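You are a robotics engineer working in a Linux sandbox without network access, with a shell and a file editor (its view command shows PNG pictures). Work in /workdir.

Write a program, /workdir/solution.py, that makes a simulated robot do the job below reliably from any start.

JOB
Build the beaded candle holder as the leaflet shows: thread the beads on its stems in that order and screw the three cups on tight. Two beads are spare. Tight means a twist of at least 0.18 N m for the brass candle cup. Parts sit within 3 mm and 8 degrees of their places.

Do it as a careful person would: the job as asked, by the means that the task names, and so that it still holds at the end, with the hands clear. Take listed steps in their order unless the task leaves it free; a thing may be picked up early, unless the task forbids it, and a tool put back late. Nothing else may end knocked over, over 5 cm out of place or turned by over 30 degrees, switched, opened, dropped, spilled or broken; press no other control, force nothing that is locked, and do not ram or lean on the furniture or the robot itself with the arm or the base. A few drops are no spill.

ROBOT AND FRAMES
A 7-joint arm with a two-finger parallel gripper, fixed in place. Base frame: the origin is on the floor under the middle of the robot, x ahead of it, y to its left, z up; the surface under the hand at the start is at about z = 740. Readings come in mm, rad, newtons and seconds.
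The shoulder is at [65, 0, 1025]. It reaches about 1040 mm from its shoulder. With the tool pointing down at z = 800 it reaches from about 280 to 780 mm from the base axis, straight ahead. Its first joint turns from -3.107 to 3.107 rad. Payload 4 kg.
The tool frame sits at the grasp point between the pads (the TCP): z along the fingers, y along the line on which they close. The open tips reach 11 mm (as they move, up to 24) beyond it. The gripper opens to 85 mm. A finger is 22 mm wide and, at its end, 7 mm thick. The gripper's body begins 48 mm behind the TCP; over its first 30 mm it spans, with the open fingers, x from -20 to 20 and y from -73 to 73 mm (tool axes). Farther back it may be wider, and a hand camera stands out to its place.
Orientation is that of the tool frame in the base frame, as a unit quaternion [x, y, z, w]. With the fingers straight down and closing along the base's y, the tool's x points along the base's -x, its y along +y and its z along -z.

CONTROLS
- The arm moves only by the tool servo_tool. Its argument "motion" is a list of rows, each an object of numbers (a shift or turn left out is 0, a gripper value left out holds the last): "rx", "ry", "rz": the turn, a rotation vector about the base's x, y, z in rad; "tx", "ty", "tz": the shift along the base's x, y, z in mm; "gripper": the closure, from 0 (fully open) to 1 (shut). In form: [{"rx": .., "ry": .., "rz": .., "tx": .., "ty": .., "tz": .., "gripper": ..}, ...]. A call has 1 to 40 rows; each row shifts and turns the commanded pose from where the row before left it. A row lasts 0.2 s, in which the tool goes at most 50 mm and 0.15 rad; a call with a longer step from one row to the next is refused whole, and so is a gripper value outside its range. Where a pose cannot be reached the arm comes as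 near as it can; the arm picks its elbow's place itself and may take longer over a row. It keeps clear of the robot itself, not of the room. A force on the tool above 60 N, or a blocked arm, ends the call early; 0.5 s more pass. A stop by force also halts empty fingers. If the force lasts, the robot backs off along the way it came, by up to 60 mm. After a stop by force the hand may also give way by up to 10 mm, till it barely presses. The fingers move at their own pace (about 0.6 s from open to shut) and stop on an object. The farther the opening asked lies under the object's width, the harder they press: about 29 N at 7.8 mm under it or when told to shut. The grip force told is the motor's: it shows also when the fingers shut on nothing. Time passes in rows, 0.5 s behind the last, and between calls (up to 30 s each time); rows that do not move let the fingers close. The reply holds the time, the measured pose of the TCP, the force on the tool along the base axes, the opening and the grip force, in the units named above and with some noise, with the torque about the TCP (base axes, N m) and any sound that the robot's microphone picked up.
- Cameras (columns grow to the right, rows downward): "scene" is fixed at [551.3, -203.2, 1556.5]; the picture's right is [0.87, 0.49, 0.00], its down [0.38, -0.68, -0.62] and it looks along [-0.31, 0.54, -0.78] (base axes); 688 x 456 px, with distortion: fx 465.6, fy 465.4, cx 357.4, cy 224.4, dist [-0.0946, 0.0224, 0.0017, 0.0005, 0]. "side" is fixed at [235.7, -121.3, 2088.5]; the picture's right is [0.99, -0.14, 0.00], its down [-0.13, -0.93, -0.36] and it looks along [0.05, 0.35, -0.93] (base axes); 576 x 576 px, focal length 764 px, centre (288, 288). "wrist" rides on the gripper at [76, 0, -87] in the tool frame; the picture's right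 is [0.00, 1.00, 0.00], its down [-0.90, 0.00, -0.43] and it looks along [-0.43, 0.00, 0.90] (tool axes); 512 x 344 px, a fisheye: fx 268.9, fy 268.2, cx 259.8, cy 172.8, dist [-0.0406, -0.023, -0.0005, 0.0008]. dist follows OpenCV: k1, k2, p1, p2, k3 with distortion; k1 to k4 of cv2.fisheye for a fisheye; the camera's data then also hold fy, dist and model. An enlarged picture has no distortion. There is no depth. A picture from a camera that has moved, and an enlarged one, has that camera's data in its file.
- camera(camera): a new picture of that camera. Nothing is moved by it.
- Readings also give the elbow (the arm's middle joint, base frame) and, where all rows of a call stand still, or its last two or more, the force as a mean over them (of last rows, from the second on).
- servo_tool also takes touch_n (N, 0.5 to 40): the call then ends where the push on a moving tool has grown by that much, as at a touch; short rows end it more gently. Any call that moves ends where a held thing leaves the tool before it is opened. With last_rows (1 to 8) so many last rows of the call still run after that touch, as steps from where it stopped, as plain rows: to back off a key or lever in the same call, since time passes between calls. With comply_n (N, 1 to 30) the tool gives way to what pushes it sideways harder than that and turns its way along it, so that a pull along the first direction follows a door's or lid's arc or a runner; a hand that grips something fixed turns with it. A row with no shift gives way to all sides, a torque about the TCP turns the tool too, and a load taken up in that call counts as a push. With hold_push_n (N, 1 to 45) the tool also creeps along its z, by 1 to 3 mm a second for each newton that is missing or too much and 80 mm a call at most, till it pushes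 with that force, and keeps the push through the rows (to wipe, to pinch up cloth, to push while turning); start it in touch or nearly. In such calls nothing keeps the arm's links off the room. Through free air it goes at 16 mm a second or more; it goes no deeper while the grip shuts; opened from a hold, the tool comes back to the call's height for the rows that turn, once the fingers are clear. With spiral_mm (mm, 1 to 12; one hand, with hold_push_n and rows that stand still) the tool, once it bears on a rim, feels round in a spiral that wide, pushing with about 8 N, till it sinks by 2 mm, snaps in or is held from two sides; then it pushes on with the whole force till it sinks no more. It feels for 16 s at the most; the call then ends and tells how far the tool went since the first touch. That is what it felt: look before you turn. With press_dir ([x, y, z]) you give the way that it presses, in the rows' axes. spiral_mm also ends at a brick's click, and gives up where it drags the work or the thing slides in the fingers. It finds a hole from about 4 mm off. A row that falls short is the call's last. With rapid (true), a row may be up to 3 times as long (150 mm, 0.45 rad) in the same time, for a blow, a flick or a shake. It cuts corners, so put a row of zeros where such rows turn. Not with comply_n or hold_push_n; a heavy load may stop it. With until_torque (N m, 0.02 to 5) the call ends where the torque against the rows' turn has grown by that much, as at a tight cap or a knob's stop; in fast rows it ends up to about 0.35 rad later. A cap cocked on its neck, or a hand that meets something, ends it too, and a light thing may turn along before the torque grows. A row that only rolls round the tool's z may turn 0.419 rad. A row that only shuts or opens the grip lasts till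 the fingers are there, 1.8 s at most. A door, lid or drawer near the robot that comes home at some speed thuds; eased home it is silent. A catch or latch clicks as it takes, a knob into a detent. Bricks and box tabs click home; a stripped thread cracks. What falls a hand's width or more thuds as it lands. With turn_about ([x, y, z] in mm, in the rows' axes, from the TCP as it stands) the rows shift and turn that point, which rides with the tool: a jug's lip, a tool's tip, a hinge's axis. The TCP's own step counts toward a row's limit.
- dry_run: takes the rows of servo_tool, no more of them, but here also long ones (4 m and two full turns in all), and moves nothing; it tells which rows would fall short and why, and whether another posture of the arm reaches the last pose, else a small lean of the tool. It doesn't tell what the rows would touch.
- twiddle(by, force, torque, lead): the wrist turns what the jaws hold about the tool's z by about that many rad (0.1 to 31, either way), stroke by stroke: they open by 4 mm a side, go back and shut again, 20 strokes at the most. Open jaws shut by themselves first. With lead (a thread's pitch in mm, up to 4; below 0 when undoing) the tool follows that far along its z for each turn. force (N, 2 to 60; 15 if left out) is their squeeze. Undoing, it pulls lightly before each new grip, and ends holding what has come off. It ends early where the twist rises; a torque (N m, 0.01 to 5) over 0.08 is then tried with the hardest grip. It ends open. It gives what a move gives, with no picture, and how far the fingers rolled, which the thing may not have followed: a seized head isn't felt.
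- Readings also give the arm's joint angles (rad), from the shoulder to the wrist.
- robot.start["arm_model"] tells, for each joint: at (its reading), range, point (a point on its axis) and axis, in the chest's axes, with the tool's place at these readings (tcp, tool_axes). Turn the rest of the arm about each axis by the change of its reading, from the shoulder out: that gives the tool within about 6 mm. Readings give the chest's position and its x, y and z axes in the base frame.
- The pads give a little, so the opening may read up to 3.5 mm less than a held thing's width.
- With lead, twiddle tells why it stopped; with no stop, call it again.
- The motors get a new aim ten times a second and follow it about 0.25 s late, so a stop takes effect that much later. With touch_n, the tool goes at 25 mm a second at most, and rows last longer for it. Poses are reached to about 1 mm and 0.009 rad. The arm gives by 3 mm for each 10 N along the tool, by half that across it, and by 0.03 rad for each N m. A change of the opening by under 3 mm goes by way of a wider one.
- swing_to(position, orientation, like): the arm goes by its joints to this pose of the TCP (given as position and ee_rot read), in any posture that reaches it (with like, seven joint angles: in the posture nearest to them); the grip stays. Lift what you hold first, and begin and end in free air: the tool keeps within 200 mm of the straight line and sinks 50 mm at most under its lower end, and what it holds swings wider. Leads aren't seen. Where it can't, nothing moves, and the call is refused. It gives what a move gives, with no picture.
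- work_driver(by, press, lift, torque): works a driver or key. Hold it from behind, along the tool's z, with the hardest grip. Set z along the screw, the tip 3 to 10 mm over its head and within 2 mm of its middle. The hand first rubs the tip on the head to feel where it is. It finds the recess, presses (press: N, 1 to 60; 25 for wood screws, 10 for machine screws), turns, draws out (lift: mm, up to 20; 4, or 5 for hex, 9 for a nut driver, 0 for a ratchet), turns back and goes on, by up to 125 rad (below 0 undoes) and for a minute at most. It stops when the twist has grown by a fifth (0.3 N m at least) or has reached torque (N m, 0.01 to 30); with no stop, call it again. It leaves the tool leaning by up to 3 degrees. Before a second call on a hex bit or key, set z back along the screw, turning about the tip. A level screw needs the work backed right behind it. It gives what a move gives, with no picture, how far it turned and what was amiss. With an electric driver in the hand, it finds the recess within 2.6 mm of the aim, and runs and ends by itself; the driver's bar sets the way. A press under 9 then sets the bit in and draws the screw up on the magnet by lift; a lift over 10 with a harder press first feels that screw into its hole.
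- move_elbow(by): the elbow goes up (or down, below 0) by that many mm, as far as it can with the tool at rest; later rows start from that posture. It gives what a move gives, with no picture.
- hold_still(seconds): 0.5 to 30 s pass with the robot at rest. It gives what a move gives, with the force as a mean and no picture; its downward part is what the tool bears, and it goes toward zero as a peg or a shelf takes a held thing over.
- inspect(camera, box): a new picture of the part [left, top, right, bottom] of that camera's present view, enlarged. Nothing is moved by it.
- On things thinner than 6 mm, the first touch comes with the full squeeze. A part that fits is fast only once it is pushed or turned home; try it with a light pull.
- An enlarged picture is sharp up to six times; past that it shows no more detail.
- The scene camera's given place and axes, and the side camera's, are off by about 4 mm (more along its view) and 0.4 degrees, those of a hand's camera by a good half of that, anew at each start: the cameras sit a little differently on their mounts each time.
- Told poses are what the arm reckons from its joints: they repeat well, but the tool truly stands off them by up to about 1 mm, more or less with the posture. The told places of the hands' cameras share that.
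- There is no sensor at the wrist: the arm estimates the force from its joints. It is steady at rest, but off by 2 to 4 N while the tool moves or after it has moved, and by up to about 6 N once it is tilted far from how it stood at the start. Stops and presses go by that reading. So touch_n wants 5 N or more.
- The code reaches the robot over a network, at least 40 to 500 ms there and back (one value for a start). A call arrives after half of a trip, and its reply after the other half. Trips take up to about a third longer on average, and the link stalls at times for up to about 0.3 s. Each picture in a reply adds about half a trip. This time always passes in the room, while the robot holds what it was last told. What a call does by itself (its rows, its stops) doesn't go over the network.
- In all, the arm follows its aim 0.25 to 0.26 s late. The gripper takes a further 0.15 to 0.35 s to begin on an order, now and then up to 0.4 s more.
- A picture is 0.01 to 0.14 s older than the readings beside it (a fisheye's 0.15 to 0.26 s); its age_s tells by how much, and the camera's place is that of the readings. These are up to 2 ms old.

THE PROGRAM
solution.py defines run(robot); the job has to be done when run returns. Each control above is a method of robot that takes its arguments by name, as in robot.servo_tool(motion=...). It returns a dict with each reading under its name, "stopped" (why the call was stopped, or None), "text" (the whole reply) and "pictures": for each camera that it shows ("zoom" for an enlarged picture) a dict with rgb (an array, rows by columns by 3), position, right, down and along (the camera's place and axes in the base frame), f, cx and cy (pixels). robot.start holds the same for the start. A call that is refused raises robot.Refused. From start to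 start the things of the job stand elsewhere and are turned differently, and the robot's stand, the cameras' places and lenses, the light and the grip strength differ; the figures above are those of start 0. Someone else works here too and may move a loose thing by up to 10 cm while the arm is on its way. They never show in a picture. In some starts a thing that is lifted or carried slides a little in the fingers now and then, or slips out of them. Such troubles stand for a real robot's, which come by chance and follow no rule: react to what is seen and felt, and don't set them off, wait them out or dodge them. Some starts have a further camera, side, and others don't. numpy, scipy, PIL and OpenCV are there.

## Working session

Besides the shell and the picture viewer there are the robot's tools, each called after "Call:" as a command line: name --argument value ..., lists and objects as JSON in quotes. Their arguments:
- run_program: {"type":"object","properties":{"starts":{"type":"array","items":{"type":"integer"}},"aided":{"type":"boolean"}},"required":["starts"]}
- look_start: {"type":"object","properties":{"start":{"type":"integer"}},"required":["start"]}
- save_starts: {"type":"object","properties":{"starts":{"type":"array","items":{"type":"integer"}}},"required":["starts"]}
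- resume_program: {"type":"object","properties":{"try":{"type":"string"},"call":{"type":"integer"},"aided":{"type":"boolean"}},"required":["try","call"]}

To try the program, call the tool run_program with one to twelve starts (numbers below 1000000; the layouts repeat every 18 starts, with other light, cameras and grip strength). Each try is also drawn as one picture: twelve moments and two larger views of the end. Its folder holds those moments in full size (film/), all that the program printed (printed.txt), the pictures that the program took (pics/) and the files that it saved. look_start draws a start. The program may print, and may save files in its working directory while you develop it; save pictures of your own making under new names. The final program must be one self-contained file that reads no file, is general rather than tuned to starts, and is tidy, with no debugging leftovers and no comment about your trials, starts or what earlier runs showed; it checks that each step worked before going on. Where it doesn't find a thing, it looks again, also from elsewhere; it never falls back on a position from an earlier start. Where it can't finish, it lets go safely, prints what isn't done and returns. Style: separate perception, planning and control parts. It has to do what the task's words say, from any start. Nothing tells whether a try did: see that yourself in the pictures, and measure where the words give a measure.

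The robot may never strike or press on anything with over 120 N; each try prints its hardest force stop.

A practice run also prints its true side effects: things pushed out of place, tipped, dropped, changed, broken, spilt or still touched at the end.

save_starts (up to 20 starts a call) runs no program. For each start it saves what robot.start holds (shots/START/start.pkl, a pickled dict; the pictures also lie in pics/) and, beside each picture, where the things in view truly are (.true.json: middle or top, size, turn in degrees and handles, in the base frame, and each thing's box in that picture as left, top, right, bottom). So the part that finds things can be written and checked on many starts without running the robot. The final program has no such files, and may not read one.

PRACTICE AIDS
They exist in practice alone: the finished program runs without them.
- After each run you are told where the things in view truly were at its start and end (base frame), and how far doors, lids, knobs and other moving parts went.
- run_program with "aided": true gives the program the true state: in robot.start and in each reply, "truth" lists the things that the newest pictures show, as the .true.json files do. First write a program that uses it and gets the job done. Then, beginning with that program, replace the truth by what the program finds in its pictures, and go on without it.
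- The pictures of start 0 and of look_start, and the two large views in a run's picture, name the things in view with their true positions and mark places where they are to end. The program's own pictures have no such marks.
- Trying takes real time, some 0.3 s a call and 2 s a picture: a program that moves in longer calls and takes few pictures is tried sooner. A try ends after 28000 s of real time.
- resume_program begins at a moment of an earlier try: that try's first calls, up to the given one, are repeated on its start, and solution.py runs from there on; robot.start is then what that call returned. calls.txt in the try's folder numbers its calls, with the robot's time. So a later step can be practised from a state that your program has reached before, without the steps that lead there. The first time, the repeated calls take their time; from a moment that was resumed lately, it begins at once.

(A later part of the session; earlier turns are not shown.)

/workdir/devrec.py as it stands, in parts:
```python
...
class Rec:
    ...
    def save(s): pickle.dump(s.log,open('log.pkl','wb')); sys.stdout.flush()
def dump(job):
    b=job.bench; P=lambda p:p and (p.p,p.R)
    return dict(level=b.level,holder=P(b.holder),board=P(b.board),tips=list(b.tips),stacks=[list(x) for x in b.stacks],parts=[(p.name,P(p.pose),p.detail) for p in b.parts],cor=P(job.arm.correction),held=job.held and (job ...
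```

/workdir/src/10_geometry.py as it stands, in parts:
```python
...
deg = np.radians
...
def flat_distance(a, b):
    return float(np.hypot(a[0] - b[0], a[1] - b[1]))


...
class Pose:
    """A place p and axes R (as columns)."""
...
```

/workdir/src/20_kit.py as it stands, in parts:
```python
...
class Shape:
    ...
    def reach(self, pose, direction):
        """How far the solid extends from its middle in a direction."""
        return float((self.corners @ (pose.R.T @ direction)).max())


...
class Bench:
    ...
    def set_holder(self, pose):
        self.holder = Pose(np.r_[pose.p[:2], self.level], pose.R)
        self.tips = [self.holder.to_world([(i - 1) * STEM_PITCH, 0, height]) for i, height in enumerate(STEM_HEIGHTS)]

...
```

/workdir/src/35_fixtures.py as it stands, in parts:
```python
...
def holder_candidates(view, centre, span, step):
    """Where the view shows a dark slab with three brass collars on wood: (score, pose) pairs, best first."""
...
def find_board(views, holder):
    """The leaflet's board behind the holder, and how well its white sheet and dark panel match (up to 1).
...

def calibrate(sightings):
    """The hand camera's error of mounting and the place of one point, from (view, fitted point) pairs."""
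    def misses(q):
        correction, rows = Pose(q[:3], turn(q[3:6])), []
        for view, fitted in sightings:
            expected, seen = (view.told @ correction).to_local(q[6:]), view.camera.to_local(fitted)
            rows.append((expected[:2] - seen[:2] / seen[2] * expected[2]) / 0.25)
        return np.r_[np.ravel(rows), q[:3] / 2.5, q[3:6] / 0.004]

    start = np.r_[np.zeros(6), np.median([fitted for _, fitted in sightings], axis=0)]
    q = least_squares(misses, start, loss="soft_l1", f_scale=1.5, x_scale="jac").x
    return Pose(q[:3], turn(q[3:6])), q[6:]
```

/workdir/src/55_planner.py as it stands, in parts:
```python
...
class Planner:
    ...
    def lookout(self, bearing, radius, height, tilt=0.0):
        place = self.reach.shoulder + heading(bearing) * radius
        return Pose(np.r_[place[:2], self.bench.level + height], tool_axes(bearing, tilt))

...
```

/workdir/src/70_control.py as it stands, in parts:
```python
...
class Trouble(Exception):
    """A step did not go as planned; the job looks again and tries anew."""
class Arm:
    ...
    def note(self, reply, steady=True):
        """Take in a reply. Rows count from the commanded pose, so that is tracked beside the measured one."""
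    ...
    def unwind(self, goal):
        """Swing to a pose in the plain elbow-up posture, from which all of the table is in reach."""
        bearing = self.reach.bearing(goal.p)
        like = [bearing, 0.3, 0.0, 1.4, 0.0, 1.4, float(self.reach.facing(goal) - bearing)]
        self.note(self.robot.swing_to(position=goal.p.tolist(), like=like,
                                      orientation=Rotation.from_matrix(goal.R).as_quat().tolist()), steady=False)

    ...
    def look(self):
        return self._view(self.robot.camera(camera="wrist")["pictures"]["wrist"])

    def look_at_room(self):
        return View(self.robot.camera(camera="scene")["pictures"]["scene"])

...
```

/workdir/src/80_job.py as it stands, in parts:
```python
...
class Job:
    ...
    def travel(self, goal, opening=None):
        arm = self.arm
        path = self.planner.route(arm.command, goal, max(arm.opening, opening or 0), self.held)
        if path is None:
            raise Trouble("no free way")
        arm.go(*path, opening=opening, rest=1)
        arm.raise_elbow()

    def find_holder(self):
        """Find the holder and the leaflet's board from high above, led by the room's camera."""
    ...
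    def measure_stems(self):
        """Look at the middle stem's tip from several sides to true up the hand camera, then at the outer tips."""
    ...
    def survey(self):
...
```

```bash
cd /workdir && cat src/50_arm_model.py src/55_planner.py
```

```text
# ======================================================================================
# Planning
# ======================================================================================

class Reach:
    """What the arm can reach, and how the tool goes from one pose to the next."""
    MAX_ROLL = deg(140)
    MAX_BEND = deg(108)

    def __init__(self, start):
        model = start["arm_model"]
        points = np.array(model["point"], float) + start["chest position"]
        self.shoulder = np.r_[points[0, :2], points[1, 2]]
        self.upper = np.linalg.norm(points[3] - points[1])
        self.fore = np.linalg.norm(points[5] - points[3])
        self.hand = np.linalg.norm(np.array(model["tcp"]) - model["point"][5])

    def bearing(self, point):
        return azimuth_of(point - self.shoulder)

    def radius(self, point):
        return flat_distance(point, self.shoulder)

    def facing(self, pose):
        """Azimuth of the camera's side of the hand, on the branch that the last joint allows."""
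        bearing = self.bearing(pose.p - self.hand * pose.axis)
        return bearing + wrap(azimuth_of(pose.R[:, 1]) + np.pi / 2 - bearing)

    def elbow(self, pose):
        """Where the elbow is when it stands as high as it can."""
        line = pose.p - self.hand * pose.axis - self.shoulder
        span, out = np.linalg.norm(line), unit(line)
        along = (self.upper ** 2 - self.fore ** 2 + span ** 2) / (2 * span)
        return self.shoulder + out * along + unit(UP - out * out[2]) * np.sqrt(max(self.upper ** 2 - along ** 2, 0))

    def spare(self, pose):
        """How far a pose lies inside the arm's limits, in mm or half degrees; negative outside."""
        wrist = pose.p - self.hand * pose.axis
        span = np.linalg.norm(wrist - self.shoulder)
        room = min(self.upper + self.fore - 14 - span, span - 270, self.radius(wrist) - 230)
        if room < 0:
            return room
        bend = angle_between(wrist - self.elbow(pose), pose.axis)
        roll = abs(self.facing(pose) - self.bearing(wrist))
        return min(room, 2 * np.degrees(min(self.MAX_BEND - bend, bend - deg(12), self.MAX_ROLL - roll)))

    def between(self, a, b):
        """The motion from a to b as a function of 0..1, with its length and its turn."""
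        spin = self.facing(b) - self.facing(a)
        rest = Rotation.from_matrix(turn(-spin * UP) @ b.R @ a.R.T).as_rotvec()

        def at(s):
            return Pose(a.p + s * (b.p - a.p), turn(s * spin * UP) @ turn(s * rest) @ a.R)
        return at, float(np.linalg.norm(b.p - a.p)), abs(spin) + float(np.linalg.norm(rest))



@dataclass
class Grasp:
    pose: Pose
    width: float
    opening: float
    cost: float = 0.0

    @property
    def hover(self):
        return self.pose.shifted(-50 * self.pose.axis)


@dataclass
class Threading:
    """The tool's axes that hold a part upright over a stem, and how deep the stem may enter before it is let go."""
    axes: np.ndarray
    held: Part
    tip: np.ndarray
    depth: float = 0.0
    cost: float = 0.0

    def at(self, depth):
        """The tool's pose when the tip is so far inside the part."""
        middle = self.tip + UP * (self.held.kind.shape.height / 2 - depth)
        return Pose(middle - self.axes @ self.held.pose.p, self.axes)

    def viewing(self, camera):
        """A pose beside the tip, from which the camera (given in the tool frame) sees both tip and part."""
        shape, outward = self.held.kind.shape, heading(azimuth_of(self.axes[:, 1]) + np.pi / 2)
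        sight = self.axes @ (self.held.pose.p - camera)
        lean = np.arctan2(sight @ outward, -sight[2])
        back = (self.held.kind.ball + 9) / np.cos(lean) + (14 + shape.height / 2) * np.tan(lean)
        return self.at(-14).shifted(-outward * float(np.clip(back, 8, 45)))


class Planner:
    """Chooses poses and paths that the arm reaches and that keep the hand off everything on the bench."""
    TILTS = np.radians([0, 10, -10, 20, -20, 28, 36, 43, 50])
    LYING_TILTS = np.radians([0, 20, 30, 40, 48, 55, -20, -30, -36, -42])
    MARGIN = 14.0

    def __init__(self, reach, bench, camera):
        self.reach, self.bench, self.camera = reach, bench, camera

    def clearance(self, pose, opening, balls, held=None):
        """The gap between the hand, forearm and held part, and the balls; for the hand's body also the table."""
        hand = Hand(pose, opening)
        gap = hand.bottoms()[4:].min() - self.bench.level - MAT
        near = balls[np.linalg.norm(balls[:, :3] - (pose.p - 150 * pose.axis), axis=1) < 270]
        if len(near):
            gap = min(gap, (hand.distances(near[:, :3]) - near[:, 3]).min())
            if held:
                gaps = np.linalg.norm(near[:, :3] - pose.to_world(held.pose.p), axis=1) - near[:, 3] - held.kind.ball
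                gap = min(gap, gaps.min())
        if len(balls):
            wrist = pose.p - self.reach.hand * pose.axis
            forearm = self.reach.elbow(pose) - wrist
            share = np.clip((balls[:, :3] - wrist) @ forearm / (forearm @ forearm), 0, 1)
            gap = min(gap, (np.linalg.norm(balls[:, :3] - wrist - share[:, None] * forearm, axis=1) - balls[:, 3]).min() - 65)
        return float(gap)

    def is_free(self, pose, opening=85.0, held=None):
        return self.reach.spare(pose) > 4 and self.clearance(pose, opening, self.bench.balls(), held) > self.MARGIN

    def route(self, start, goal, opening, held=None):
        """The poses to go through, the goal being the last, or None."""
        balls = self.bench.balls()
        ends = [(pose, self.clearance(pose, opening, balls, held), min(0, self.reach.spare(pose))) for pose in (start, goal)]
        checked = {}

        def allowed(pose):
            away = [np.linalg.norm(pose.p - end.p) for end, _, _ in ends]
            margin = min(self.MARGIN, *(gap - 2.5 + 0.15 * d for d, (_, gap, _) in zip(away, ends)))
            slack = min(0, *(spare - 3 + 0.05 * d for d, (_, _, spare) in zip(away, ends)))
            return self.reach.spare(pose) >= slack and self.clearance(pose, opening, balls, held) >= margin

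        def open_way(a, b):
            if (id(a), id(b)) not in checked:
                at, length, angle = self.reach.between(a, b)
                shares = np.linspace(0, 1, int(max(length / 10, angle / 0.07)) + 2)
                checked[id(a), id(b)] = all(allowed(at(s)) for s in np.r_[shares[::4], shares])
            return checked[id(a), id(b)]

        def exits(pose):
            lifts = [UP * (self.bench.level + height - pose.p[2]) for height in (130, 190, 250, 340)]
            moves = [lift for lift in lifts if lift[2] > 10] + [-pose.axis * back for back in (40, 120, 220)]
            return [[]] + [[pose.shifted(move)] for move in moves]

        hubs = [[]] + [[self.lookout(self.reach.bearing(pose.p), radius, height)]
                       for pose in (start, goal) for radius, height in ((520, 250), (470, 360))]
        hubs += [hubs[1] + hubs[3], hubs[2] + hubs[4]]
        paths = [a + hub + b + [goal] for a, hub, b in itertools.product(exits(start), hubs, exits(goal))]
        paths.sort(key=lambda path: sum(np.linalg.norm(a.p - b.p) + 70 for a, b in zip([start] + path, path)))
        return next((path for path in paths if all(open_way(a, b) for a, b in zip([start] + path, path))), None)

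    def lookout(self, bearing, radius, height, tilt=0.0):
        place = self.reach.shoulder + heading(bearing) * radius
        return Pose(np.r_[place[:2], self.bench.level + height], tool_axes(bearing, tilt))

    def views_of(self, point, distance, turns, tilts, opening=85.0, held=None):
        """Free poses that have the point so far from the camera, a little above the middle of the picture."""
        ahead = self.camera + distance * heading(0) * -np.sin(deg(17)) + distance * UP * np.cos(deg(17))
        for swivel, tilt in itertools.product(turns, tilts):
            axes = tool_axes(self.reach.bearing(point) + deg(swivel), deg(tilt))
            pose = Pose(point - axes @ ahead, axes)
            if self.is_free(pose, opening, held):
                yield pose

    def _pinch(self, axes, contact, width, floors):
        """The tool's pose that has the contact well inside the pads and the finger tips above the floors."""
        tip = Hand.tip(width)
        spots = grid(np.arange(-7, 8.0), [0.0])[0, :, None] + UP * (tip - np.arange(1.0, 17.5, 0.5))[:, None]
        corners = np.array([(x, y * (width / 2 + 9), tip) for x in (-11, 11) for y in (-1, 1)])
        free = np.ones(spots.shape[:2], bool)
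        for point, normal in floors:
            free &= (contact - point) @ normal - spots @ (axes.T @ normal) + (corners @ (axes.T @ normal)).min() >= 1.9
        if not free.any():
            return None, 0.0
        inset = tip - spots[..., 2]
        hold = np.where(free, 1 / (1.6 / (11 - np.abs(spots[..., 0])) + 1 / inset) - 0.08 * np.abs(spots[..., 0]), -9)
        best = np.unravel_index(hold.argmax(), hold.shape)
        return Pose(contact - axes @ spots[best], axes), float(hold[best])

    def _pinches(self, part):
        """Ways to take a part between the pads, before any look at the things around it."""
        kind, pose = part.kind, part.pose
        bearing, table = self.reach.bearing(pose.p), (UP * self.bench.level, UP)
        if pose.axis[2] > np.cos(deg(35)):
            floors = [table, (pose.to_world(UP * kind.floor), pose.axis)]
            ways = [(swing(UP, pose.axis) @ tool_axes(bearing + swivel, tilt), kind.hold, kind.width)
                    for swivel in np.radians(np.arange(-135, 136, 15)) for tilt in self.TILTS]
        else:
            floors = [table, (pose.p - UP * kind.shape.reach(pose, -UP), UP)]
            along = azimuth_of(pose.axis)
            ways = [(tool_axes(along + swivel, tilt), kind.hold, kind.width)
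                    for swivel in np.radians([0, 180, 8, -8, 172, -172]) for tilt in self.LYING_TILTS]
            if part.name != "cup" and abs(pose.axis[2]) < 0.3:
                ways += [(tool_axes(along + swivel, tilt), 0.0, kind.shape.height)
                         for swivel in (np.pi / 2, -np.pi / 2) for tilt in self.TILTS]
        for axes, hold, width in ways:
            tool, firmness = self._pinch(axes, pose.to_world(UP * hold), width, floors)
            if tool and min(self.reach.spare(tool), self.reach.spare(tool.shifted(-50 * tool.axis))) > 3:
                swivel = abs(self.reach.facing(tool) - bearing)
                yield Grasp(tool, width, width + 16, swivel / deg(50) + angle_between(tool.axis, -UP) / deg(12)
                            + max(0.0, 2.5 - firmness) + max(0.0, 15 - self.reach.spare(tool)) / 5)

    def grasp(self, part, stem, present=None):
        """The best way to take a part that is to go on a stem; a hand that is already `present` is rather kept."""
        balls, best, onward = self.bench.balls(without=part), None, {}
        grasps = list(self._pinches(part))
        if present:
            for grasp in grasps:
                grasp.cost += min(1.0, Rotation.from_matrix(present.R.T @ grasp.pose.R).magnitude() / deg(12))
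        for grasp in sorted(grasps, key=lambda grasp: grasp.cost):
            if best and grasp.cost >= best.cost:
                break
            way = [grasp.pose.shifted(-back * grasp.pose.axis) for back in (0, 12, 25, 50)]
            for spread in (16, 10):
                gap = min(self.clearance(pose, grasp.width + spread, balls) for pose in way)
                if gap > 5:
                    break
            if gap < 1:
                continue
            held = Part(part.name, upended(part.name, grasp.pose.inverse() @ part.pose))
            key = tuple(np.round(held.pose.axis, 1))
            if key not in onward:
                threading = self.threading(held, stem)
                onward[key] = threading.cost if threading else 7 + self.landing_cost(held)
            grasp.opening = grasp.width + spread
            grasp.cost += onward[key] + max(0.0, 12 - gap) ** 2 / 12 + (16 - spread) / 6
            if best is None or grasp.cost < best.cost:
                best = grasp
        return best

    def threading(self, held, stem):
        """How to bring a held part down a stem, or None if it lies too askew in the fingers."""
        axis, shape, tip = held.pose.axis, held.kind.shape, self.bench.tips[stem]
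        tilt = np.arctan2(axis[0], -axis[2])
        if held.name == "cup":
            if angle_between(axis, -UP) > deg(4) or np.hypot(*held.pose.p[:2]) > 2.5:
                return None
        elif not deg(-44) < tilt < deg(57) or abs(axis[1]) > np.sin(deg(18)):
            return None
        top, balls = self.bench.stack_top(stem), self.bench.balls()
        on_stem = np.linalg.norm(balls[:, :2] - tip[:2], axis=1) < 1
        balls = balls[~(on_stem & (balls[:, 3] > 5) & (balls[:, 2] > top - 30))]
        opening, best = held.kind.width + 14, None
        for swivel in sorted(np.radians(np.arange(-120, 121, 15)), key=abs):
            cost = abs(swivel) / deg(60) + max(0.0, -tilt - deg(15)) / deg(8) + max(0.0, tilt - deg(35)) / deg(10)
            if best and cost >= best.cost:
                break
            axes = tool_axes(azimuth_of(self.bench.holder.R[:, 1]) + swivel, tilt)
            plan = Threading(swing(axes @ axis, UP) @ axes, held, tip)
            lowest = Hand(plan.at(0), held.kind.width).bottoms()[:2].min()
            deepest = CUP_LEAD_IN + 2 if held.name == "cup" else min(52.0, tip[2] - top - 2, lowest - top - 2)
            gap = min(self.clearance(plan.viewing(self.camera), opening, balls), self.clearance(plan.at(0), opening, balls))
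            for depth in np.linspace(deepest / 6, deepest, 6):
                deeper = self.clearance(plan.at(depth), opening, balls)
                if deeper < 4:
                    break
                plan.depth, gap = float(depth), min(gap, deeper)
            spare = min(self.reach.spare(pose) for pose in (plan.viewing(self.camera), plan.at(-45), plan.at(plan.depth)))
            if gap < 4 or spare < 3 or plan.depth < min(deepest - 0.1, shape.height + 2):
                continue
            plan.cost = cost + (deepest - plan.depth) / 15 + max(0.0, 10 - gap) / 4 + max(0.0, 15 - spare) / 8
            if best is None or plan.cost < best.cost:
                best = plan
        return best

    @staticmethod
    def _landing(held):
        """The tool's tilt for putting a held part down, and by how much the part then misses standing upright."""
        axis = held.pose.axis
        tilt = float(np.clip(np.arctan2(axis[0], -axis[2]), deg(-40), deg(54)))
        return tilt, angle_between(tool_axes(0, tilt) @ axis, UP)

    def landing_cost(self, held):
        tilt, askew = self._landing(held)
        return 25.0 if askew > deg(20) else abs(tilt) / deg(40) + askew / deg(3)

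    def landing(self, held, spots, present):
        """The tool's pose that stands a held part on one of the spots, else lays it there pointing at the robot."""
        tilt, askew = self._landing(held)
        standing = askew < deg(32 if held.name == "cup" else 22) or abs(tilt) < deg(30) and askew < deg(40)
        balls, options = self.bench.balls(), []
        for spot, swivel in itertools.product(spots, np.radians(np.arange(-135, 136, 22.5))):
            bearing = self.reach.bearing(spot)
            axes = tool_axes(bearing + swivel, tilt if standing else 0.0)
            axis = axes @ held.pose.axis
            if standing:
                axes = swing(axis, unit(UP + heading(azimuth_of(axes[:, 0])) * (axis @ heading(azimuth_of(axes[:, 0])))
                                        * (abs(tilt) > deg(39)))) @ axes
            elif held.name != "cup":
                axes = swing(axis, unit(axis * [1, 1, 0])) @ axes
            part = Pose(np.zeros(3), axes @ held.pose.R)
            pose = Pose(spot + UP * held.kind.shape.reach(part, -UP) - axes @ held.pose.p, axes)
            pose = pose.shifted(UP * max(0.0, spot[2] + 1 - Hand(pose, held.kind.width).bottoms().min()))
            spare = min(self.reach.spare(pose), self.reach.spare(pose.shifted(UP * 50)))
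            if spare > 8:
                crosswise = 0.0 if standing else 4 * abs(np.cross(part.axis, heading(bearing))[2])
                options.append((abs(swivel) / deg(60) + flat_distance(spot, present.p) / 400 + crosswise
                                + abs(self.reach.radius(spot) - 570) / 80, len(options), pose))
        for _, _, pose in sorted(options):
            way = (pose, pose.shifted(UP * 30), pose.shifted(-50 * pose.axis))
            if min(self.clearance(p, held.kind.width + 16, balls, held) for p in way) > 9:
                return pose
        return None


def upended(name, pose):
    """A bead is the same from both ends: in the tool frame, let its axis point toward the hand."""
    if name != "cup" and pose.axis[2] > 0:
        return Pose(pose.p, pose.R @ turn([np.pi, 0, 0]))
    return pose
```

```bash
cd /workdir && cat src/70_control.py src/80_job.py exp.py devrec.py dev.py lg.py build.sh exp_thread.py facet.py
```

```text
# ======================================================================================
# Control
# ======================================================================================

class Trouble(Exception):
    """A step did not go as planned; the job looks again and tries anew."""


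class Arm:
    """Moves the tool, works the fingers and takes pictures."""
    FULL_OPENING = 85.0

    def __init__(self, robot):
        self.robot, self.reach = robot, Reach(robot.start)
        self.note(robot.start, steady=False)
        self.lens = robot.start["pictures"]["wrist"]
        self.mount = self.pose.inverse() @ View(self.lens).told
        self.correction = Pose(np.zeros(3))

    def note(self, reply, steady=True):
        """Take in a reply. Rows count from the commanded pose, so that is tracked beside the measured one."""
        self.reply = reply
        self.pose = Pose(np.array(reply["position"], float), Rotation.from_quat(reply["ee_rot"]).as_matrix())
        self.opening = float(reply["opening"])
        if steady and not reply["stopped"] and self.miss(self.command) < 2.5:
            lag = Rotation.from_matrix(self.pose.R @ self.command.R.T).as_rotvec()
            self.command = Pose(self.command.p + 0.1 * (self.pose.p - self.command.p), turn(0.1 * lag) @ self.command.R)
        else:
            self.command = self.pose
        return reply

    def miss(self, goal):
        """Distance from a goal, a degree counting as much as a millimetre."""
        angle = Rotation.from_matrix(self.pose.R @ goal.R.T).magnitude()
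        return max(float(np.linalg.norm(self.pose.p - goal.p)), float(np.degrees(angle)))

    @staticmethod
    def row(a, b):
        values = np.r_[b.p - a.p, Rotation.from_matrix(b.R @ a.R.T).as_rotvec()]
        return dict(zip(("tx", "ty", "tz", "rx", "ry", "rz"), map(float, values)))

    def steps(self, goals, pace):
        """Poses 0.2 s apart that ease in and out of each goal."""
        poses = [self.command]
        for goal in goals:
            at, length, angle = self.reach.between(poses[-1], goal)
            for count in itertools.count(1):
                ramp = np.minimum(np.minimum(np.arange(1, count + 1), np.arange(count, 0, -1)) * 0.34, 1.0)
                if ramp.sum() >= max(length / pace, angle / 0.14):
                    break
            poses += [at(s) for s in np.cumsum(ramp) / ramp.sum()]
        return poses

    def follow(self, goals, opening=None, pace=45.0, rest=0, **options):
        """Go through the goals in turn. Returns why the move was stopped, or None."""
        poses = self.steps(goals, pace)
        poses += [poses[-1]] * rest
        for first in range(0, len(poses) - 1, 40):
            stretch = [self.command] + poses[first + 1:first + 41]
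            rows = [self.row(a, b) for a, b in zip(stretch, stretch[1:])]
            if opening is not None:
                rows[0]["gripper"] = self.closure(opening)
            self.command = stretch[-1]
            stopped = self.note(self.robot.servo_tool(motion=rows, **options))["stopped"]
            if stopped:
                return stopped
            if self.miss(stretch[-1]) > 5:
                return "the arm fell short"
        return None

    def go(self, *goals, **options):
        stopped = self.follow(goals, **options)
        if stopped:
            raise Trouble(stopped)

    def closure(self, opening):
        return float(np.clip(1 - opening / self.FULL_OPENING, 0, 1))

    def grip(self, opening):
        self.note(self.robot.servo_tool(motion=[{"gripper": self.closure(opening)}]))

    def unwind(self, goal):
        """Swing to a pose in the plain elbow-up posture, from which all of the table is in reach."""
        bearing = self.reach.bearing(goal.p)
        like = [bearing, 0.3, 0.0, 1.4, 0.0, 1.4, float(self.reach.facing(goal) - bearing)]
        self.note(self.robot.swing_to(position=goal.p.tolist(), like=like,
                                      orientation=Rotation.from_matrix(goal.R).as_quat().tolist()), steady=False)

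    def raise_elbow(self):
        """The elbow creeps sideways as the tool turns; bring it back to the top."""
        sag = self.reach.elbow(self.pose)[2] - self.reply["elbow"][2]
        if sag > 8:
            self.note(self.robot.move_elbow(by=float(sag)))

    def _view(self, picture):
        return View(picture, self.correction, Hand(self.pose, self.opening))

    def look(self):
        return self._view(self.robot.camera(camera="wrist")["pictures"]["wrist"])

    def look_at_room(self):
        return View(self.robot.camera(camera="scene")["pictures"]["scene"])

    def look_closely(self, points, margin):
        """An enlarged picture of the points with so many mm around them."""
        points = np.atleast_2d(points)
        lens = View(self.lens)
        lens.camera = self.pose @ self.mount @ self.correction
        uv = lens.project(points)
        pads = np.array([[margin * lens.scale(p)] for p in points])
        low, high = (uv - pads).min(0), (uv + pads).max(0)
        half = float(np.clip((high - low).max() / 2, 40, lens.size.min() / 2))
        middle = np.clip((low + high) / 2, half, lens.size - half)
        box = [int(v) for v in np.r_[middle - half, middle + half]]
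        return self._view(self.robot.inspect(camera="wrist", box=box)["pictures"]["zoom"])


# ======================================================================================
# The job
# ======================================================================================

class Job:
    def __init__(self, robot):
        self.arm, self.bench = Arm(robot), Bench()
        self.planner = Planner(self.arm.reach, self.bench, self.arm.mount.p)
        self.held = None

    def travel(self, goal, opening=None):
        arm = self.arm
        path = self.planner.route(arm.command, goal, max(arm.opening, opening or 0), self.held)
        if path is None:
            raise Trouble("no free way")
        arm.go(*path, opening=opening, rest=1)
        arm.raise_elbow()

    def find_holder(self):
        """Find the holder and the leaflet's board from high above, led by the room's camera."""
        arm, bench, planner = self.arm, self.bench, self.planner
        room = arm.look_at_room()
        leads = [pose.p for score, pose in holder_candidates(room, np.zeros(2), 900, 6) if score > 0.4]
        bearings = [arm.reach.bearing(lead) for lead in leads] + list(arm.reach.bearing(arm.pose.p) + np.radians([0, -50, 50, -100, 100]))
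        for bearing in bearings:
            arm.unwind(planner.lookout(bearing, 480, 350, deg(15)))
            view = arm.look()
            for score, pose in holder_candidates(view, planner.lookout(bearing, 600, 0).p, 420, 3):
                board, match = find_board([room, view], Pose(np.r_[pose.p[:2], bench.level], pose.R))
                print('holder',score,pose.p,match)
                if score > 0.5 and match > 0.45:
                    bench.set_holder(pose)
                    bench.board = board
                    return view
        raise Trouble("the holder is not to be seen")

    def measure_stems(self):
        """Look at the middle stem's tip from several sides to true up the hand camera, then at the outer tips."""
        arm, bench = self.arm, self.bench
        sightings = []
        for swivel, tilt in ((0, 0), (-70, 0), (-70, 35), (0, 35), (70, 35), (70, 0), (0, -12)):
            guess = np.median([seen for _, seen in sightings], axis=0) if sightings else bench.tips[1]
            pose = Pose(guess + UP * 50, tool_axes(arm.reach.bearing(guess) + deg(swivel), deg(tilt)))
            if self.planner.is_free(pose):
                self.travel(pose)
                view = arm.look_closely(guess, 20)
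                fit = fit_tip(view, guess, 10)
                print('tip',swivel,tilt,fit.pose.p-bench.tips[1],fit.support)
                if fit.support > 0.5:
                    sightings.append((view, fit.pose.p))
        if len(sightings) < 4:
            raise Trouble("the middle stem is not to be seen")
        arm.correction, middle = calibrate(sightings)
        print('cal',arm.correction.p,np.degrees(Rotation.from_matrix(arm.correction.R).as_rotvec()),middle)
        bench.level = middle[2] - STEM_HEIGHTS[1]
        bench.set_holder(Pose(middle, bench.holder.R))
        tips = list(bench.tips)
        for stem in (0, 2):
            self.travel(Pose(tips[stem] + UP * 60, tool_axes(azimuth_of(bench.holder.R[:, 1]))))
            fit = fit_tip(arm.look_closely(tips[stem], 20), tips[stem], 9)
            print('tip',stem,fit.pose.p-tips[stem],fit.support,np.linalg.norm(fit.pose.p[:2]-middle[:2]))
            tips[stem] = fit.pose.p
        bench.set_holder(Pose(middle, turn(azimuth_of(tips[2] - tips[0]) * UP)))

    def survey(self):
        for along in (-400, -200, 0, 200, 400):
            point = self.bench.holder.to_world([along, 0, 0])
            pose = next(self.planner.views_of(point, 350, (0,), (15, 25, 35, 45)), None)
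            print('survey',along,pose and pose.p)
            if pose:
                self.travel(pose)
                self.arm.look()
def run(robot):
    sys.stdout=open('log.txt','w'); robot=Rec(robot); np.set_printoptions(precision=2,suppress=True,linewidth=200)
    j=Job(robot); robot.state=lambda:dump(j)
    try:
        j.find_holder(); j.measure_stems(); j.survey()
        robot.servo_tool(motion=[{'gripper':1}]); print('grip',robot.last['grasp_force'], 'time',robot.last['time'])
    except Exception:
        import traceback; traceback.print_exc(file=sys.stdout)
    robot.save()

import sys, pickle, time
class Rec:
    def __init__(s,robot):
        s._r=robot; s.start=robot.start; s.Refused=robot.Refused; s.log=[]; s.last=robot.start; s.tag=''; s.n=0; s.state=lambda:None
    def __getattr__(s,k):
        f=getattr(s._r,k)
        def g(**a):
            s.n+=1
            r=f(**a)
            if 'position' in r: s.last=r
            if r.get('stopped') or r.get('heard') or k=='twiddle': print(f'   [{s.n} {k} t={r["time"]}]',r.get('stopped'),'|',r.get('heard'),'|',r['position'],r['wrist_force'],r['opening'],r.get('fingers rolled',''))
            for c,p in r.get('pictures',{}).items():
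                p=dict(p); p['rgb']=cv2.imencode('.jpg',np.ascontiguousarray(p['rgb'][...,::-1]),[1,97,cv2.IMWRITE_JPEG_SAMPLING_FACTOR,cv2.IMWRITE_JPEG_SAMPLING_FACTOR_444])[1].ravel()
                s.log.append(dict(pic=p,cam=c,tag=s.tag,n=s.n,truth=r.get('truth'),state=s.state(),reply={k:v for k,v in s.last.items() if k not in('pictures','truth','arm_model','text')}))
            return r
        return g
    def save(s): pickle.dump(s.log,open('log.pkl','wb')); sys.stdout.flush()
def dump(job):
    b=job.bench; P=lambda p:p and (p.p,p.R)
    return dict(level=b.level,holder=P(b.holder),board=P(b.board),tips=list(b.tips),stacks=[list(x) for x in b.stacks],parts=[(p.name,P(p.pose),p.detail) for p in b.parts],cor=P(job.arm.correction),held=job.held and (job.held.name,P(job.held.pose)))
import glob,pickle,json,time,sys
def load(*names):
    g={'__name__':'__main__'}
    src=''.join(open(f).read() for f in sorted(glob.glob('/workdir/src/*.py')) if not names or any(n in f for n in names))
    import __main__; exec(compile(src,'sol','exec'),__main__.__dict__)
import numpy as np, cv2
np.set_printoptions(precision=2,suppress=True,linewidth=200)
def draw(view,shape,pose,im=None,col=(0,255,0),covers=()):
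    import __main__ as M
    if im is None: im=np.ascontiguousarray(view.rgb[...,::-1])
    o=M.Outline(view,shape,pose,covers)
    for u in o.uv: cv2.circle(im,(int(round(u[0]*8)),int(round(u[1]*8))),8,col,-1,cv2.LINE_AA,3)
    return im
def loadlog(run):
    L=pickle.load(open(run+'/log.pkl','rb'))
    return L
def viewof(l,state=None):
    import __main__ as M
    p=dict(l['pic']); 
    if p['rgb'].ndim==1: p['rgb']=np.ascontiguousarray(cv2.imdecode(p['rgb'],1)[...,::-1])
    st=state or l['state']; r=l['reply']
    if l['cam'] in('scene','side'): return M.View(p)
    return M.View(p,M.Pose(*st['cor']),M.Hand(toolof(l),r['opening']))
def toolof(l):
    import __main__ as M
    r=l['reply']; return M.Pose(np.array(r['position']),M.Rotation.from_quat(r['ee_rot']).as_matrix())
def benchof(st):
    import __main__ as M
    b=M.Bench(); b.level=st['level']; b.holder=M.Pose(*st['holder']); b.board=M.Pose(*st['board']); b.tips=list(st['tips']); b.stacks=tuple(list(x) for x in st['stacks'])
    b.parts=[M.Part(n,M.Pose(*p),d) for n,p,d in st['parts']]; return b
def truthof(i):
    t=json.load(open(f'/workdir/shots/{i%18}/pics/000_scene.true.json'))
    return t if isinstance(t,list) else t['things']
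import sys,pickle,cv2,numpy as np
from mont import mont
# lg.py run ncols size idx...
L=pickle.load(open(sys.argv[1]+'/log.pkl','rb'))
if len(sys.argv)<3: print([(i,l['tag'],l['n'],l['cam']) for i,l in enumerate(L)]); sys.exit()
idx=[]
for a in sys.argv[4:]: idx+=list(range(len(L))[slice(*[int(x) if x else None for x in a.split(':')])]) if ':' in a else [int(a)]
ims=[]
for i in idx:
    p=L[i]['pic']['rgb']; im=np.ascontiguousarray(p[...,::-1]) if p.ndim==3 else cv2.imdecode(p,1)
    cv2.putText(im,f"{i} {L[i]['tag']}",(4,20),0,.6,(0,0,0),4); cv2.putText(im,f"{i} {L[i]['tag']}",(4,20),0,.6,(255,255,255),1); ims.append(im)
mont(ims,'v/a.png',int(sys.argv[2]),int(sys.argv[3]))
#!/bin/sh
# ./build.sh exp.py  -> dev build ;  ./build.sh -> final
cd /workdir; if [ -n "$1" ]; then cat src/*.py devrec.py "$@" > solution.py; else cat src/*.py > solution.py; fi
python3 -c "import solution" && wc -l solution.py
def spins(shape): return [0,.26,.52] if shape.faceted else [0]
def best_fit(v,shape,guesses,within,rise=None,covers=(),**k):
    c=scan(v,shape,guesses,within,covers,rise)[:4]
    return max([refine([v],shape,p,covers=covers,**k) for s,p in c],key=lambda f:f.support)
def ang(p): return round(np.degrees(angle_between(p.axis,UP)),1)
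class X:
  def __init__(s,robot):
    s.r=robot; s.a=Arm(robot); np.set_printoptions(precision=2,suppress=True,linewidth=200)
    s.a.correction=Pose(np.array([.3,-.1,.17]))
    s.tips=[np.array(t) for t in [(238,570,880.2),(298,509.3,900.2),(358,448.6,880.2)]]
    s.az=deg(45)
  def st(s,m):
    r=s.a.reply; print(m,'t',r['time'],'p',s.a.pose.p,'F',r['wrist_force'],r.get('mean force'),'M',r['moment'],'op',r['opening'],r['grasp_force'],r['stopped'],r.get('heard')); sys.stdout.flush()
  def over(s,g,**k):
    a=s.a; a.go(Pose(np.r_[a.pose.p[:2],max(a.pose.p[2],985)],a.pose.R),Pose(np.r_[g.p[:2],985],g.R),g,rest=2,**k); a.raise_elbow()
  def pick(s,name,P,az=None,tilt=0):
    a=s.a; K=KINDS[name]; sh=K.shape; P=np.array(P,float); s.r.tag='pick '+name
    R=tool_axes(a.reach.bearing(P)+(az or 0),tilt)
    s.over(Pose(P-R[:,2]*(70+K.hold),R),opening=K.width+16)
    v=a.look_closely(P,sh.radius+14)
    f=best_fit(v,sh,[Pose(P,turn([0,0,x])) for x in spins(sh)],12,UP,slack=(20,20,20,1,1))
    print('found',name,f.pose.p,f.support,f.hole,ang(f.pose))
    floor=f.pose.p[2]-sh.height/2; floor=740 if floor<742.5 else 745
    ray=unit(f.pose.p-v.camera.p); P=f.pose.p+ray*(floor+sh.height/2-f.pose.p[2])/ray[2]
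    tip=Hand.tip(K.width)
    if name=='cup': g=Pose(P+UP*(-3+3+tip),R)
    else:
        low=tip*np.cos(tilt)+11*abs(np.sin(tilt)); z=floor+2+low
        g=Pose(P-R[:,2]*(z-P[2])/np.cos(tilt),R)
    a.go(Pose(g.p-R[:,2]*30,R)); print(a.follow([g],pace=8,touch_n=6,rest=1)); s.st('down')
    a.grip(0); s.st('grip')
    held=a.pose.inverse()@Pose(P,f.pose.R)
    a.go(a.command.shifted(UP*40),rest=2); s.r.tag='held '+name
    v=a.look_closely(a.pose.to_world(held.p),sh.radius+8)
    f=best_fit(v,sh,[a.pose@held@Pose(np.zeros(3),turn([0,0,x])) for x in spins(sh)],6)
    h=a.pose.inverse()@f.pose; print('held',held.p,held.axis,'->',h.p,h.axis,f.support,f.share,f.hole); s.st('lift')
    return h
  def thread(s,name,h,k,depth,az=0,release=True):
    a=s.a; sh=KINDS[name].shape; s.r.tag='thread '+name
    R=tool_axes(s.az+az); R=swing(R@h.axis,UP)@R
    def pose(gap,back=0): return Pose(s.tips[k]+UP*(gap+sh.height/2)-R@h.p-heading(s.az+az)*back,R)
    s.over(pose(12,sh.radius+8))
    v=a.look_closely([s.tips[k]-UP*8,a.pose.to_world(h.p)],sh.radius+5)
    f=best_fit(v,sh,[a.pose@h],5); h=a.pose.inverse()@f.pose
    t=best_fit(v,STEM_TIP,[Pose(s.tips[k])],5,UP,covers=[(sh,f.pose)],slack=(20,20,.05,.002,1))
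    print('hover held',h.p,h.axis,f.support,'tip',t.pose.p,t.support,t.share); s.tips[k]=t.pose.p
    R=swing(R@h.axis,UP)@R
    a.go(pose(12),pose(3),pace=15,rest=2); s.st('above'); e=a.pose.p-pose(3).p; print('err',e)
    a.look_closely([a.pose.to_world(h.p)],sh.radius+12)
    print(a.follow([pose(-min(8,depth))],pace=2.5,touch_n=6,rest=2)); s.st('in'); print('err',a.pose.p-pose(-8).p)
    if depth>8: print(a.follow([pose(-depth)],pace=6,touch_n=8,rest=2)); s.st('deep')
    v=a.look_closely([a.pose.to_world(h.p),s.tips[k]],sh.radius+8)
    f=best_fit(v,sh,[a.pose@h],5); print('in-hand now',(a.pose.inverse()@f.pose).p,(a.pose.inverse()@f.pose).axis,f.support)
    if release:
        a.grip(KINDS[name].width+14); s.st('released')
        a.go(Pose(np.r_[a.command.p[:2],s.tips[k][2]+45],R),rest=1); s.st('up'); a.look_closely([s.tips[k]-UP*110,s.tips[k]],25)
    s.r.save()
def run(robot):
    sys.stdout=open('log.txt','w'); robot=Rec(robot); x=X(robot); a=x.a; b=a.reach.bearing(a.pose.p)
    a.unwind(Pose(a.reach.shoulder*[1,1,0]+heading(b)*450+UP*1100,tool_axes(b)))
    try:
      for n,P,k,d,t in [('orange',(281,344,751.5),2,50,0),('white',(386,144,745),2,50,0),('blue',(448,254,756.5),2,45,0),('teal',(576,138,748),2,45,30),('red',(287,253,754),2,38,0)]:
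        h=x.pick(n,P,tilt=deg(t)); x.thread(n,h,k,d)
      h=x.pick('cup',(49,519.6,759)); x.thread('cup',h,2,8,release=False)
    finally: robot.save()
from dev import *; load()
def phase(v,pose,N=None):
    a=np.arange(720)*2*np.pi/720; rs=np.linspace(11.0,12.6,33)
    P=pose.p+np.stack([np.outer(np.cos(a),rs),np.outer(np.sin(a),rs),np.full((720,33),19.)],-1)@swing(UP,pose.axis).T
    g=sample(cv2.GaussianBlur(v.rgb[...,1].astype(np.float32),(0,0),.8),v.project(P)); d=np.maximum(np.diff(g,axis=1),0)**2
    r=(d*(rs[1:]+rs[:-1])/2).sum(1)/d.sum(1); F=np.fft.rfft(r)/360
    if N is None: return 16+np.abs(F[16:90]).argmax()
    return -np.angle(F[N])/N, abs(F[N])
if __name__=='__main__':
  L=pickle.load(open(sys.argv[1]+'/log.pkl','rb')); sh=KINDS['cup'].shape; P=Pose(np.array([357.5,449,889.])); last=None; cum=0; y0=None
  for i,l in enumerate(L):
    r=l['reply']; T=Pose(np.array(r['position']),Rotation.from_quat(r['ee_rot']).as_matrix()); v=View(l['pic'],None,Hand(T,r['opening']))
    f=refine([v],sh,scan(v,sh,[P],4)[0][1])
    if i==0: N=phase(v,f.pose); print('N',N)
    ph,amp=phase(v,f.pose,N); y=azimuth_of(v.told.R[:,0]); y0=y if y0 is None else y0
    if last is not None: cum+=wrap((ph-last)*N)/N
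    last=ph
    print(l['tag'],'hand %.3f cup %.3f amp %.3f M %.2f z %.2f'%(-wrap(y-y0),-cum,amp,r['moment'][2],f.pose.p[2]))
```

View /workdir/start0/pics/000_scene.png

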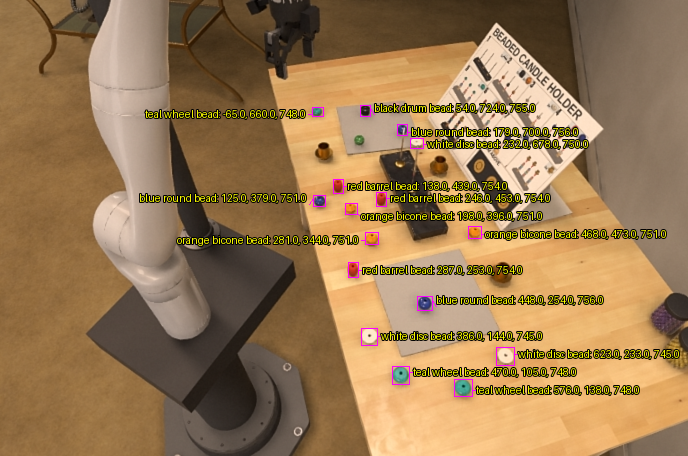

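```bash
cd /workdir && python3 - <<'E'
import re
p='src/35_fixtures.py'; s=open(p).read()
s=s.replace('''def calibrate(sightings):
    """The hand camera's error of mounting and the place of one point, from (view, fitted point) pairs."""''','''def calibrate(sightings, height):
    """The hand camera's error of mounting and the place of a point at about that height, from (view, point) pairs."""''')
s=s.replace("return np.r_[np.ravel(rows), q[:3] / 2.5, q[3:6] / 0.004]","return np.r_[np.ravel(rows), q[:3] / [2.5, 2.5, 4.0], q[3:6] / 0.004, (q[8] - height) / 0.25]")
open(p,'w').write(s)
p='src/80_job.py'; s=open(p).read()
a=s.index('    def find_holder'); b=s.index('    def measure_stems')
s=s[:a]+'''    def find_holder(self):
        """Find the holder and the leaflet's board from high above, led by the room's camera."""
        arm, bench, planner = self.arm, self.bench, self.planner
        room = arm.look_at_room()
        leads = [(score, pose) for score, pose in holder_candidates(room, np.zeros(2), 900, 6) if score > 0.4]
        bearings = [arm.reach.bearing(pose.p) for _, pose in leads[:1]]
        bearings += list(arm.reach.bearing(arm.pose.p) + np.radians([0, -35, -70, 35, 70]))
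        arm.unwind(planner.lookout(bearings[0], 480, 350, deg(15)))
        for bearing in bearings:
            self.travel(planner.lookout(bearing, 480, 350, deg(15)))
            view, ranking = arm.look(), []
            for score, pose in holder_candidates(view, planner.lookout(bearing, 600, 0).p, 420, 3):
                backing = max((other for other, lead in leads if flat_distance(lead.p, pose.p) < 25), default=0.0)
                if score + backing > 0.55:
                    board, match = find_board([room, view], Pose(np.r_[pose.p[:2], bench.level], pose.R))
                    print('holder',score,backing,pose.p,match)
                    ranking.append((score + backing + 2 * match if match > 0.45 else 0.0, pose, board))
            rank, pose, board = max(ranking, key=lambda entry: entry[0], default=(0.0, None, None))
            if rank > 1.7:
                bench.set_holder(pose)
                bench.board = board
                return view
        raise Trouble("the holder is not to be seen")

'''+s[b:]
s=s.replace("calibrate(sightings)","calibrate(sightings, bench.tips[1][2])")
open(p,'w').write(s)
p='src/70_control.py'; s=open(p).read()
s=s.replace('''        self.note(self.robot.swing_to(position=goal.p.tolist(), like=like,
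                                      orientation=Rotation.from_matrix(goal.R).as_quat().tolist()), steady=False)
''','''        try:
            self.note(self.robot.swing_to(position=goal.p.tolist(), like=like,
                                          orientation=Rotation.from_matrix(goal.R).as_quat().tolist()), steady=False)
        except self.robot.Refused:
            print('swing refused')
            return False
        return True
''')
open(p,'w').write(s)
E
cat > exp.py <<'E'
def run(robot):
    sys.stdout=open('log.txt','w'); robot=Rec(robot); np.set_printoptions(precision=2,suppress=True,linewidth=200)
    j=Job(robot); robot.state=lambda:dump(j)
    try:
        j.find_holder(); j.measure_stems(); j.survey()
        robot.servo_tool(motion=[{'gripper':1}]); print('grip',robot.last['grasp_force'], 'time',robot.last['time'])
        robot.servo_tool(motion=[{'gripper':1}]*6); print('grip',robot.last['grasp_force'], 'time',robot.last['time'], robot.last['joint angles'])
    except Exception:
        import traceback; traceback.print_exc(file=sys.stdout)
    robot.save()
E
./build.sh exp.py
```

```text
1220 solution.py
```

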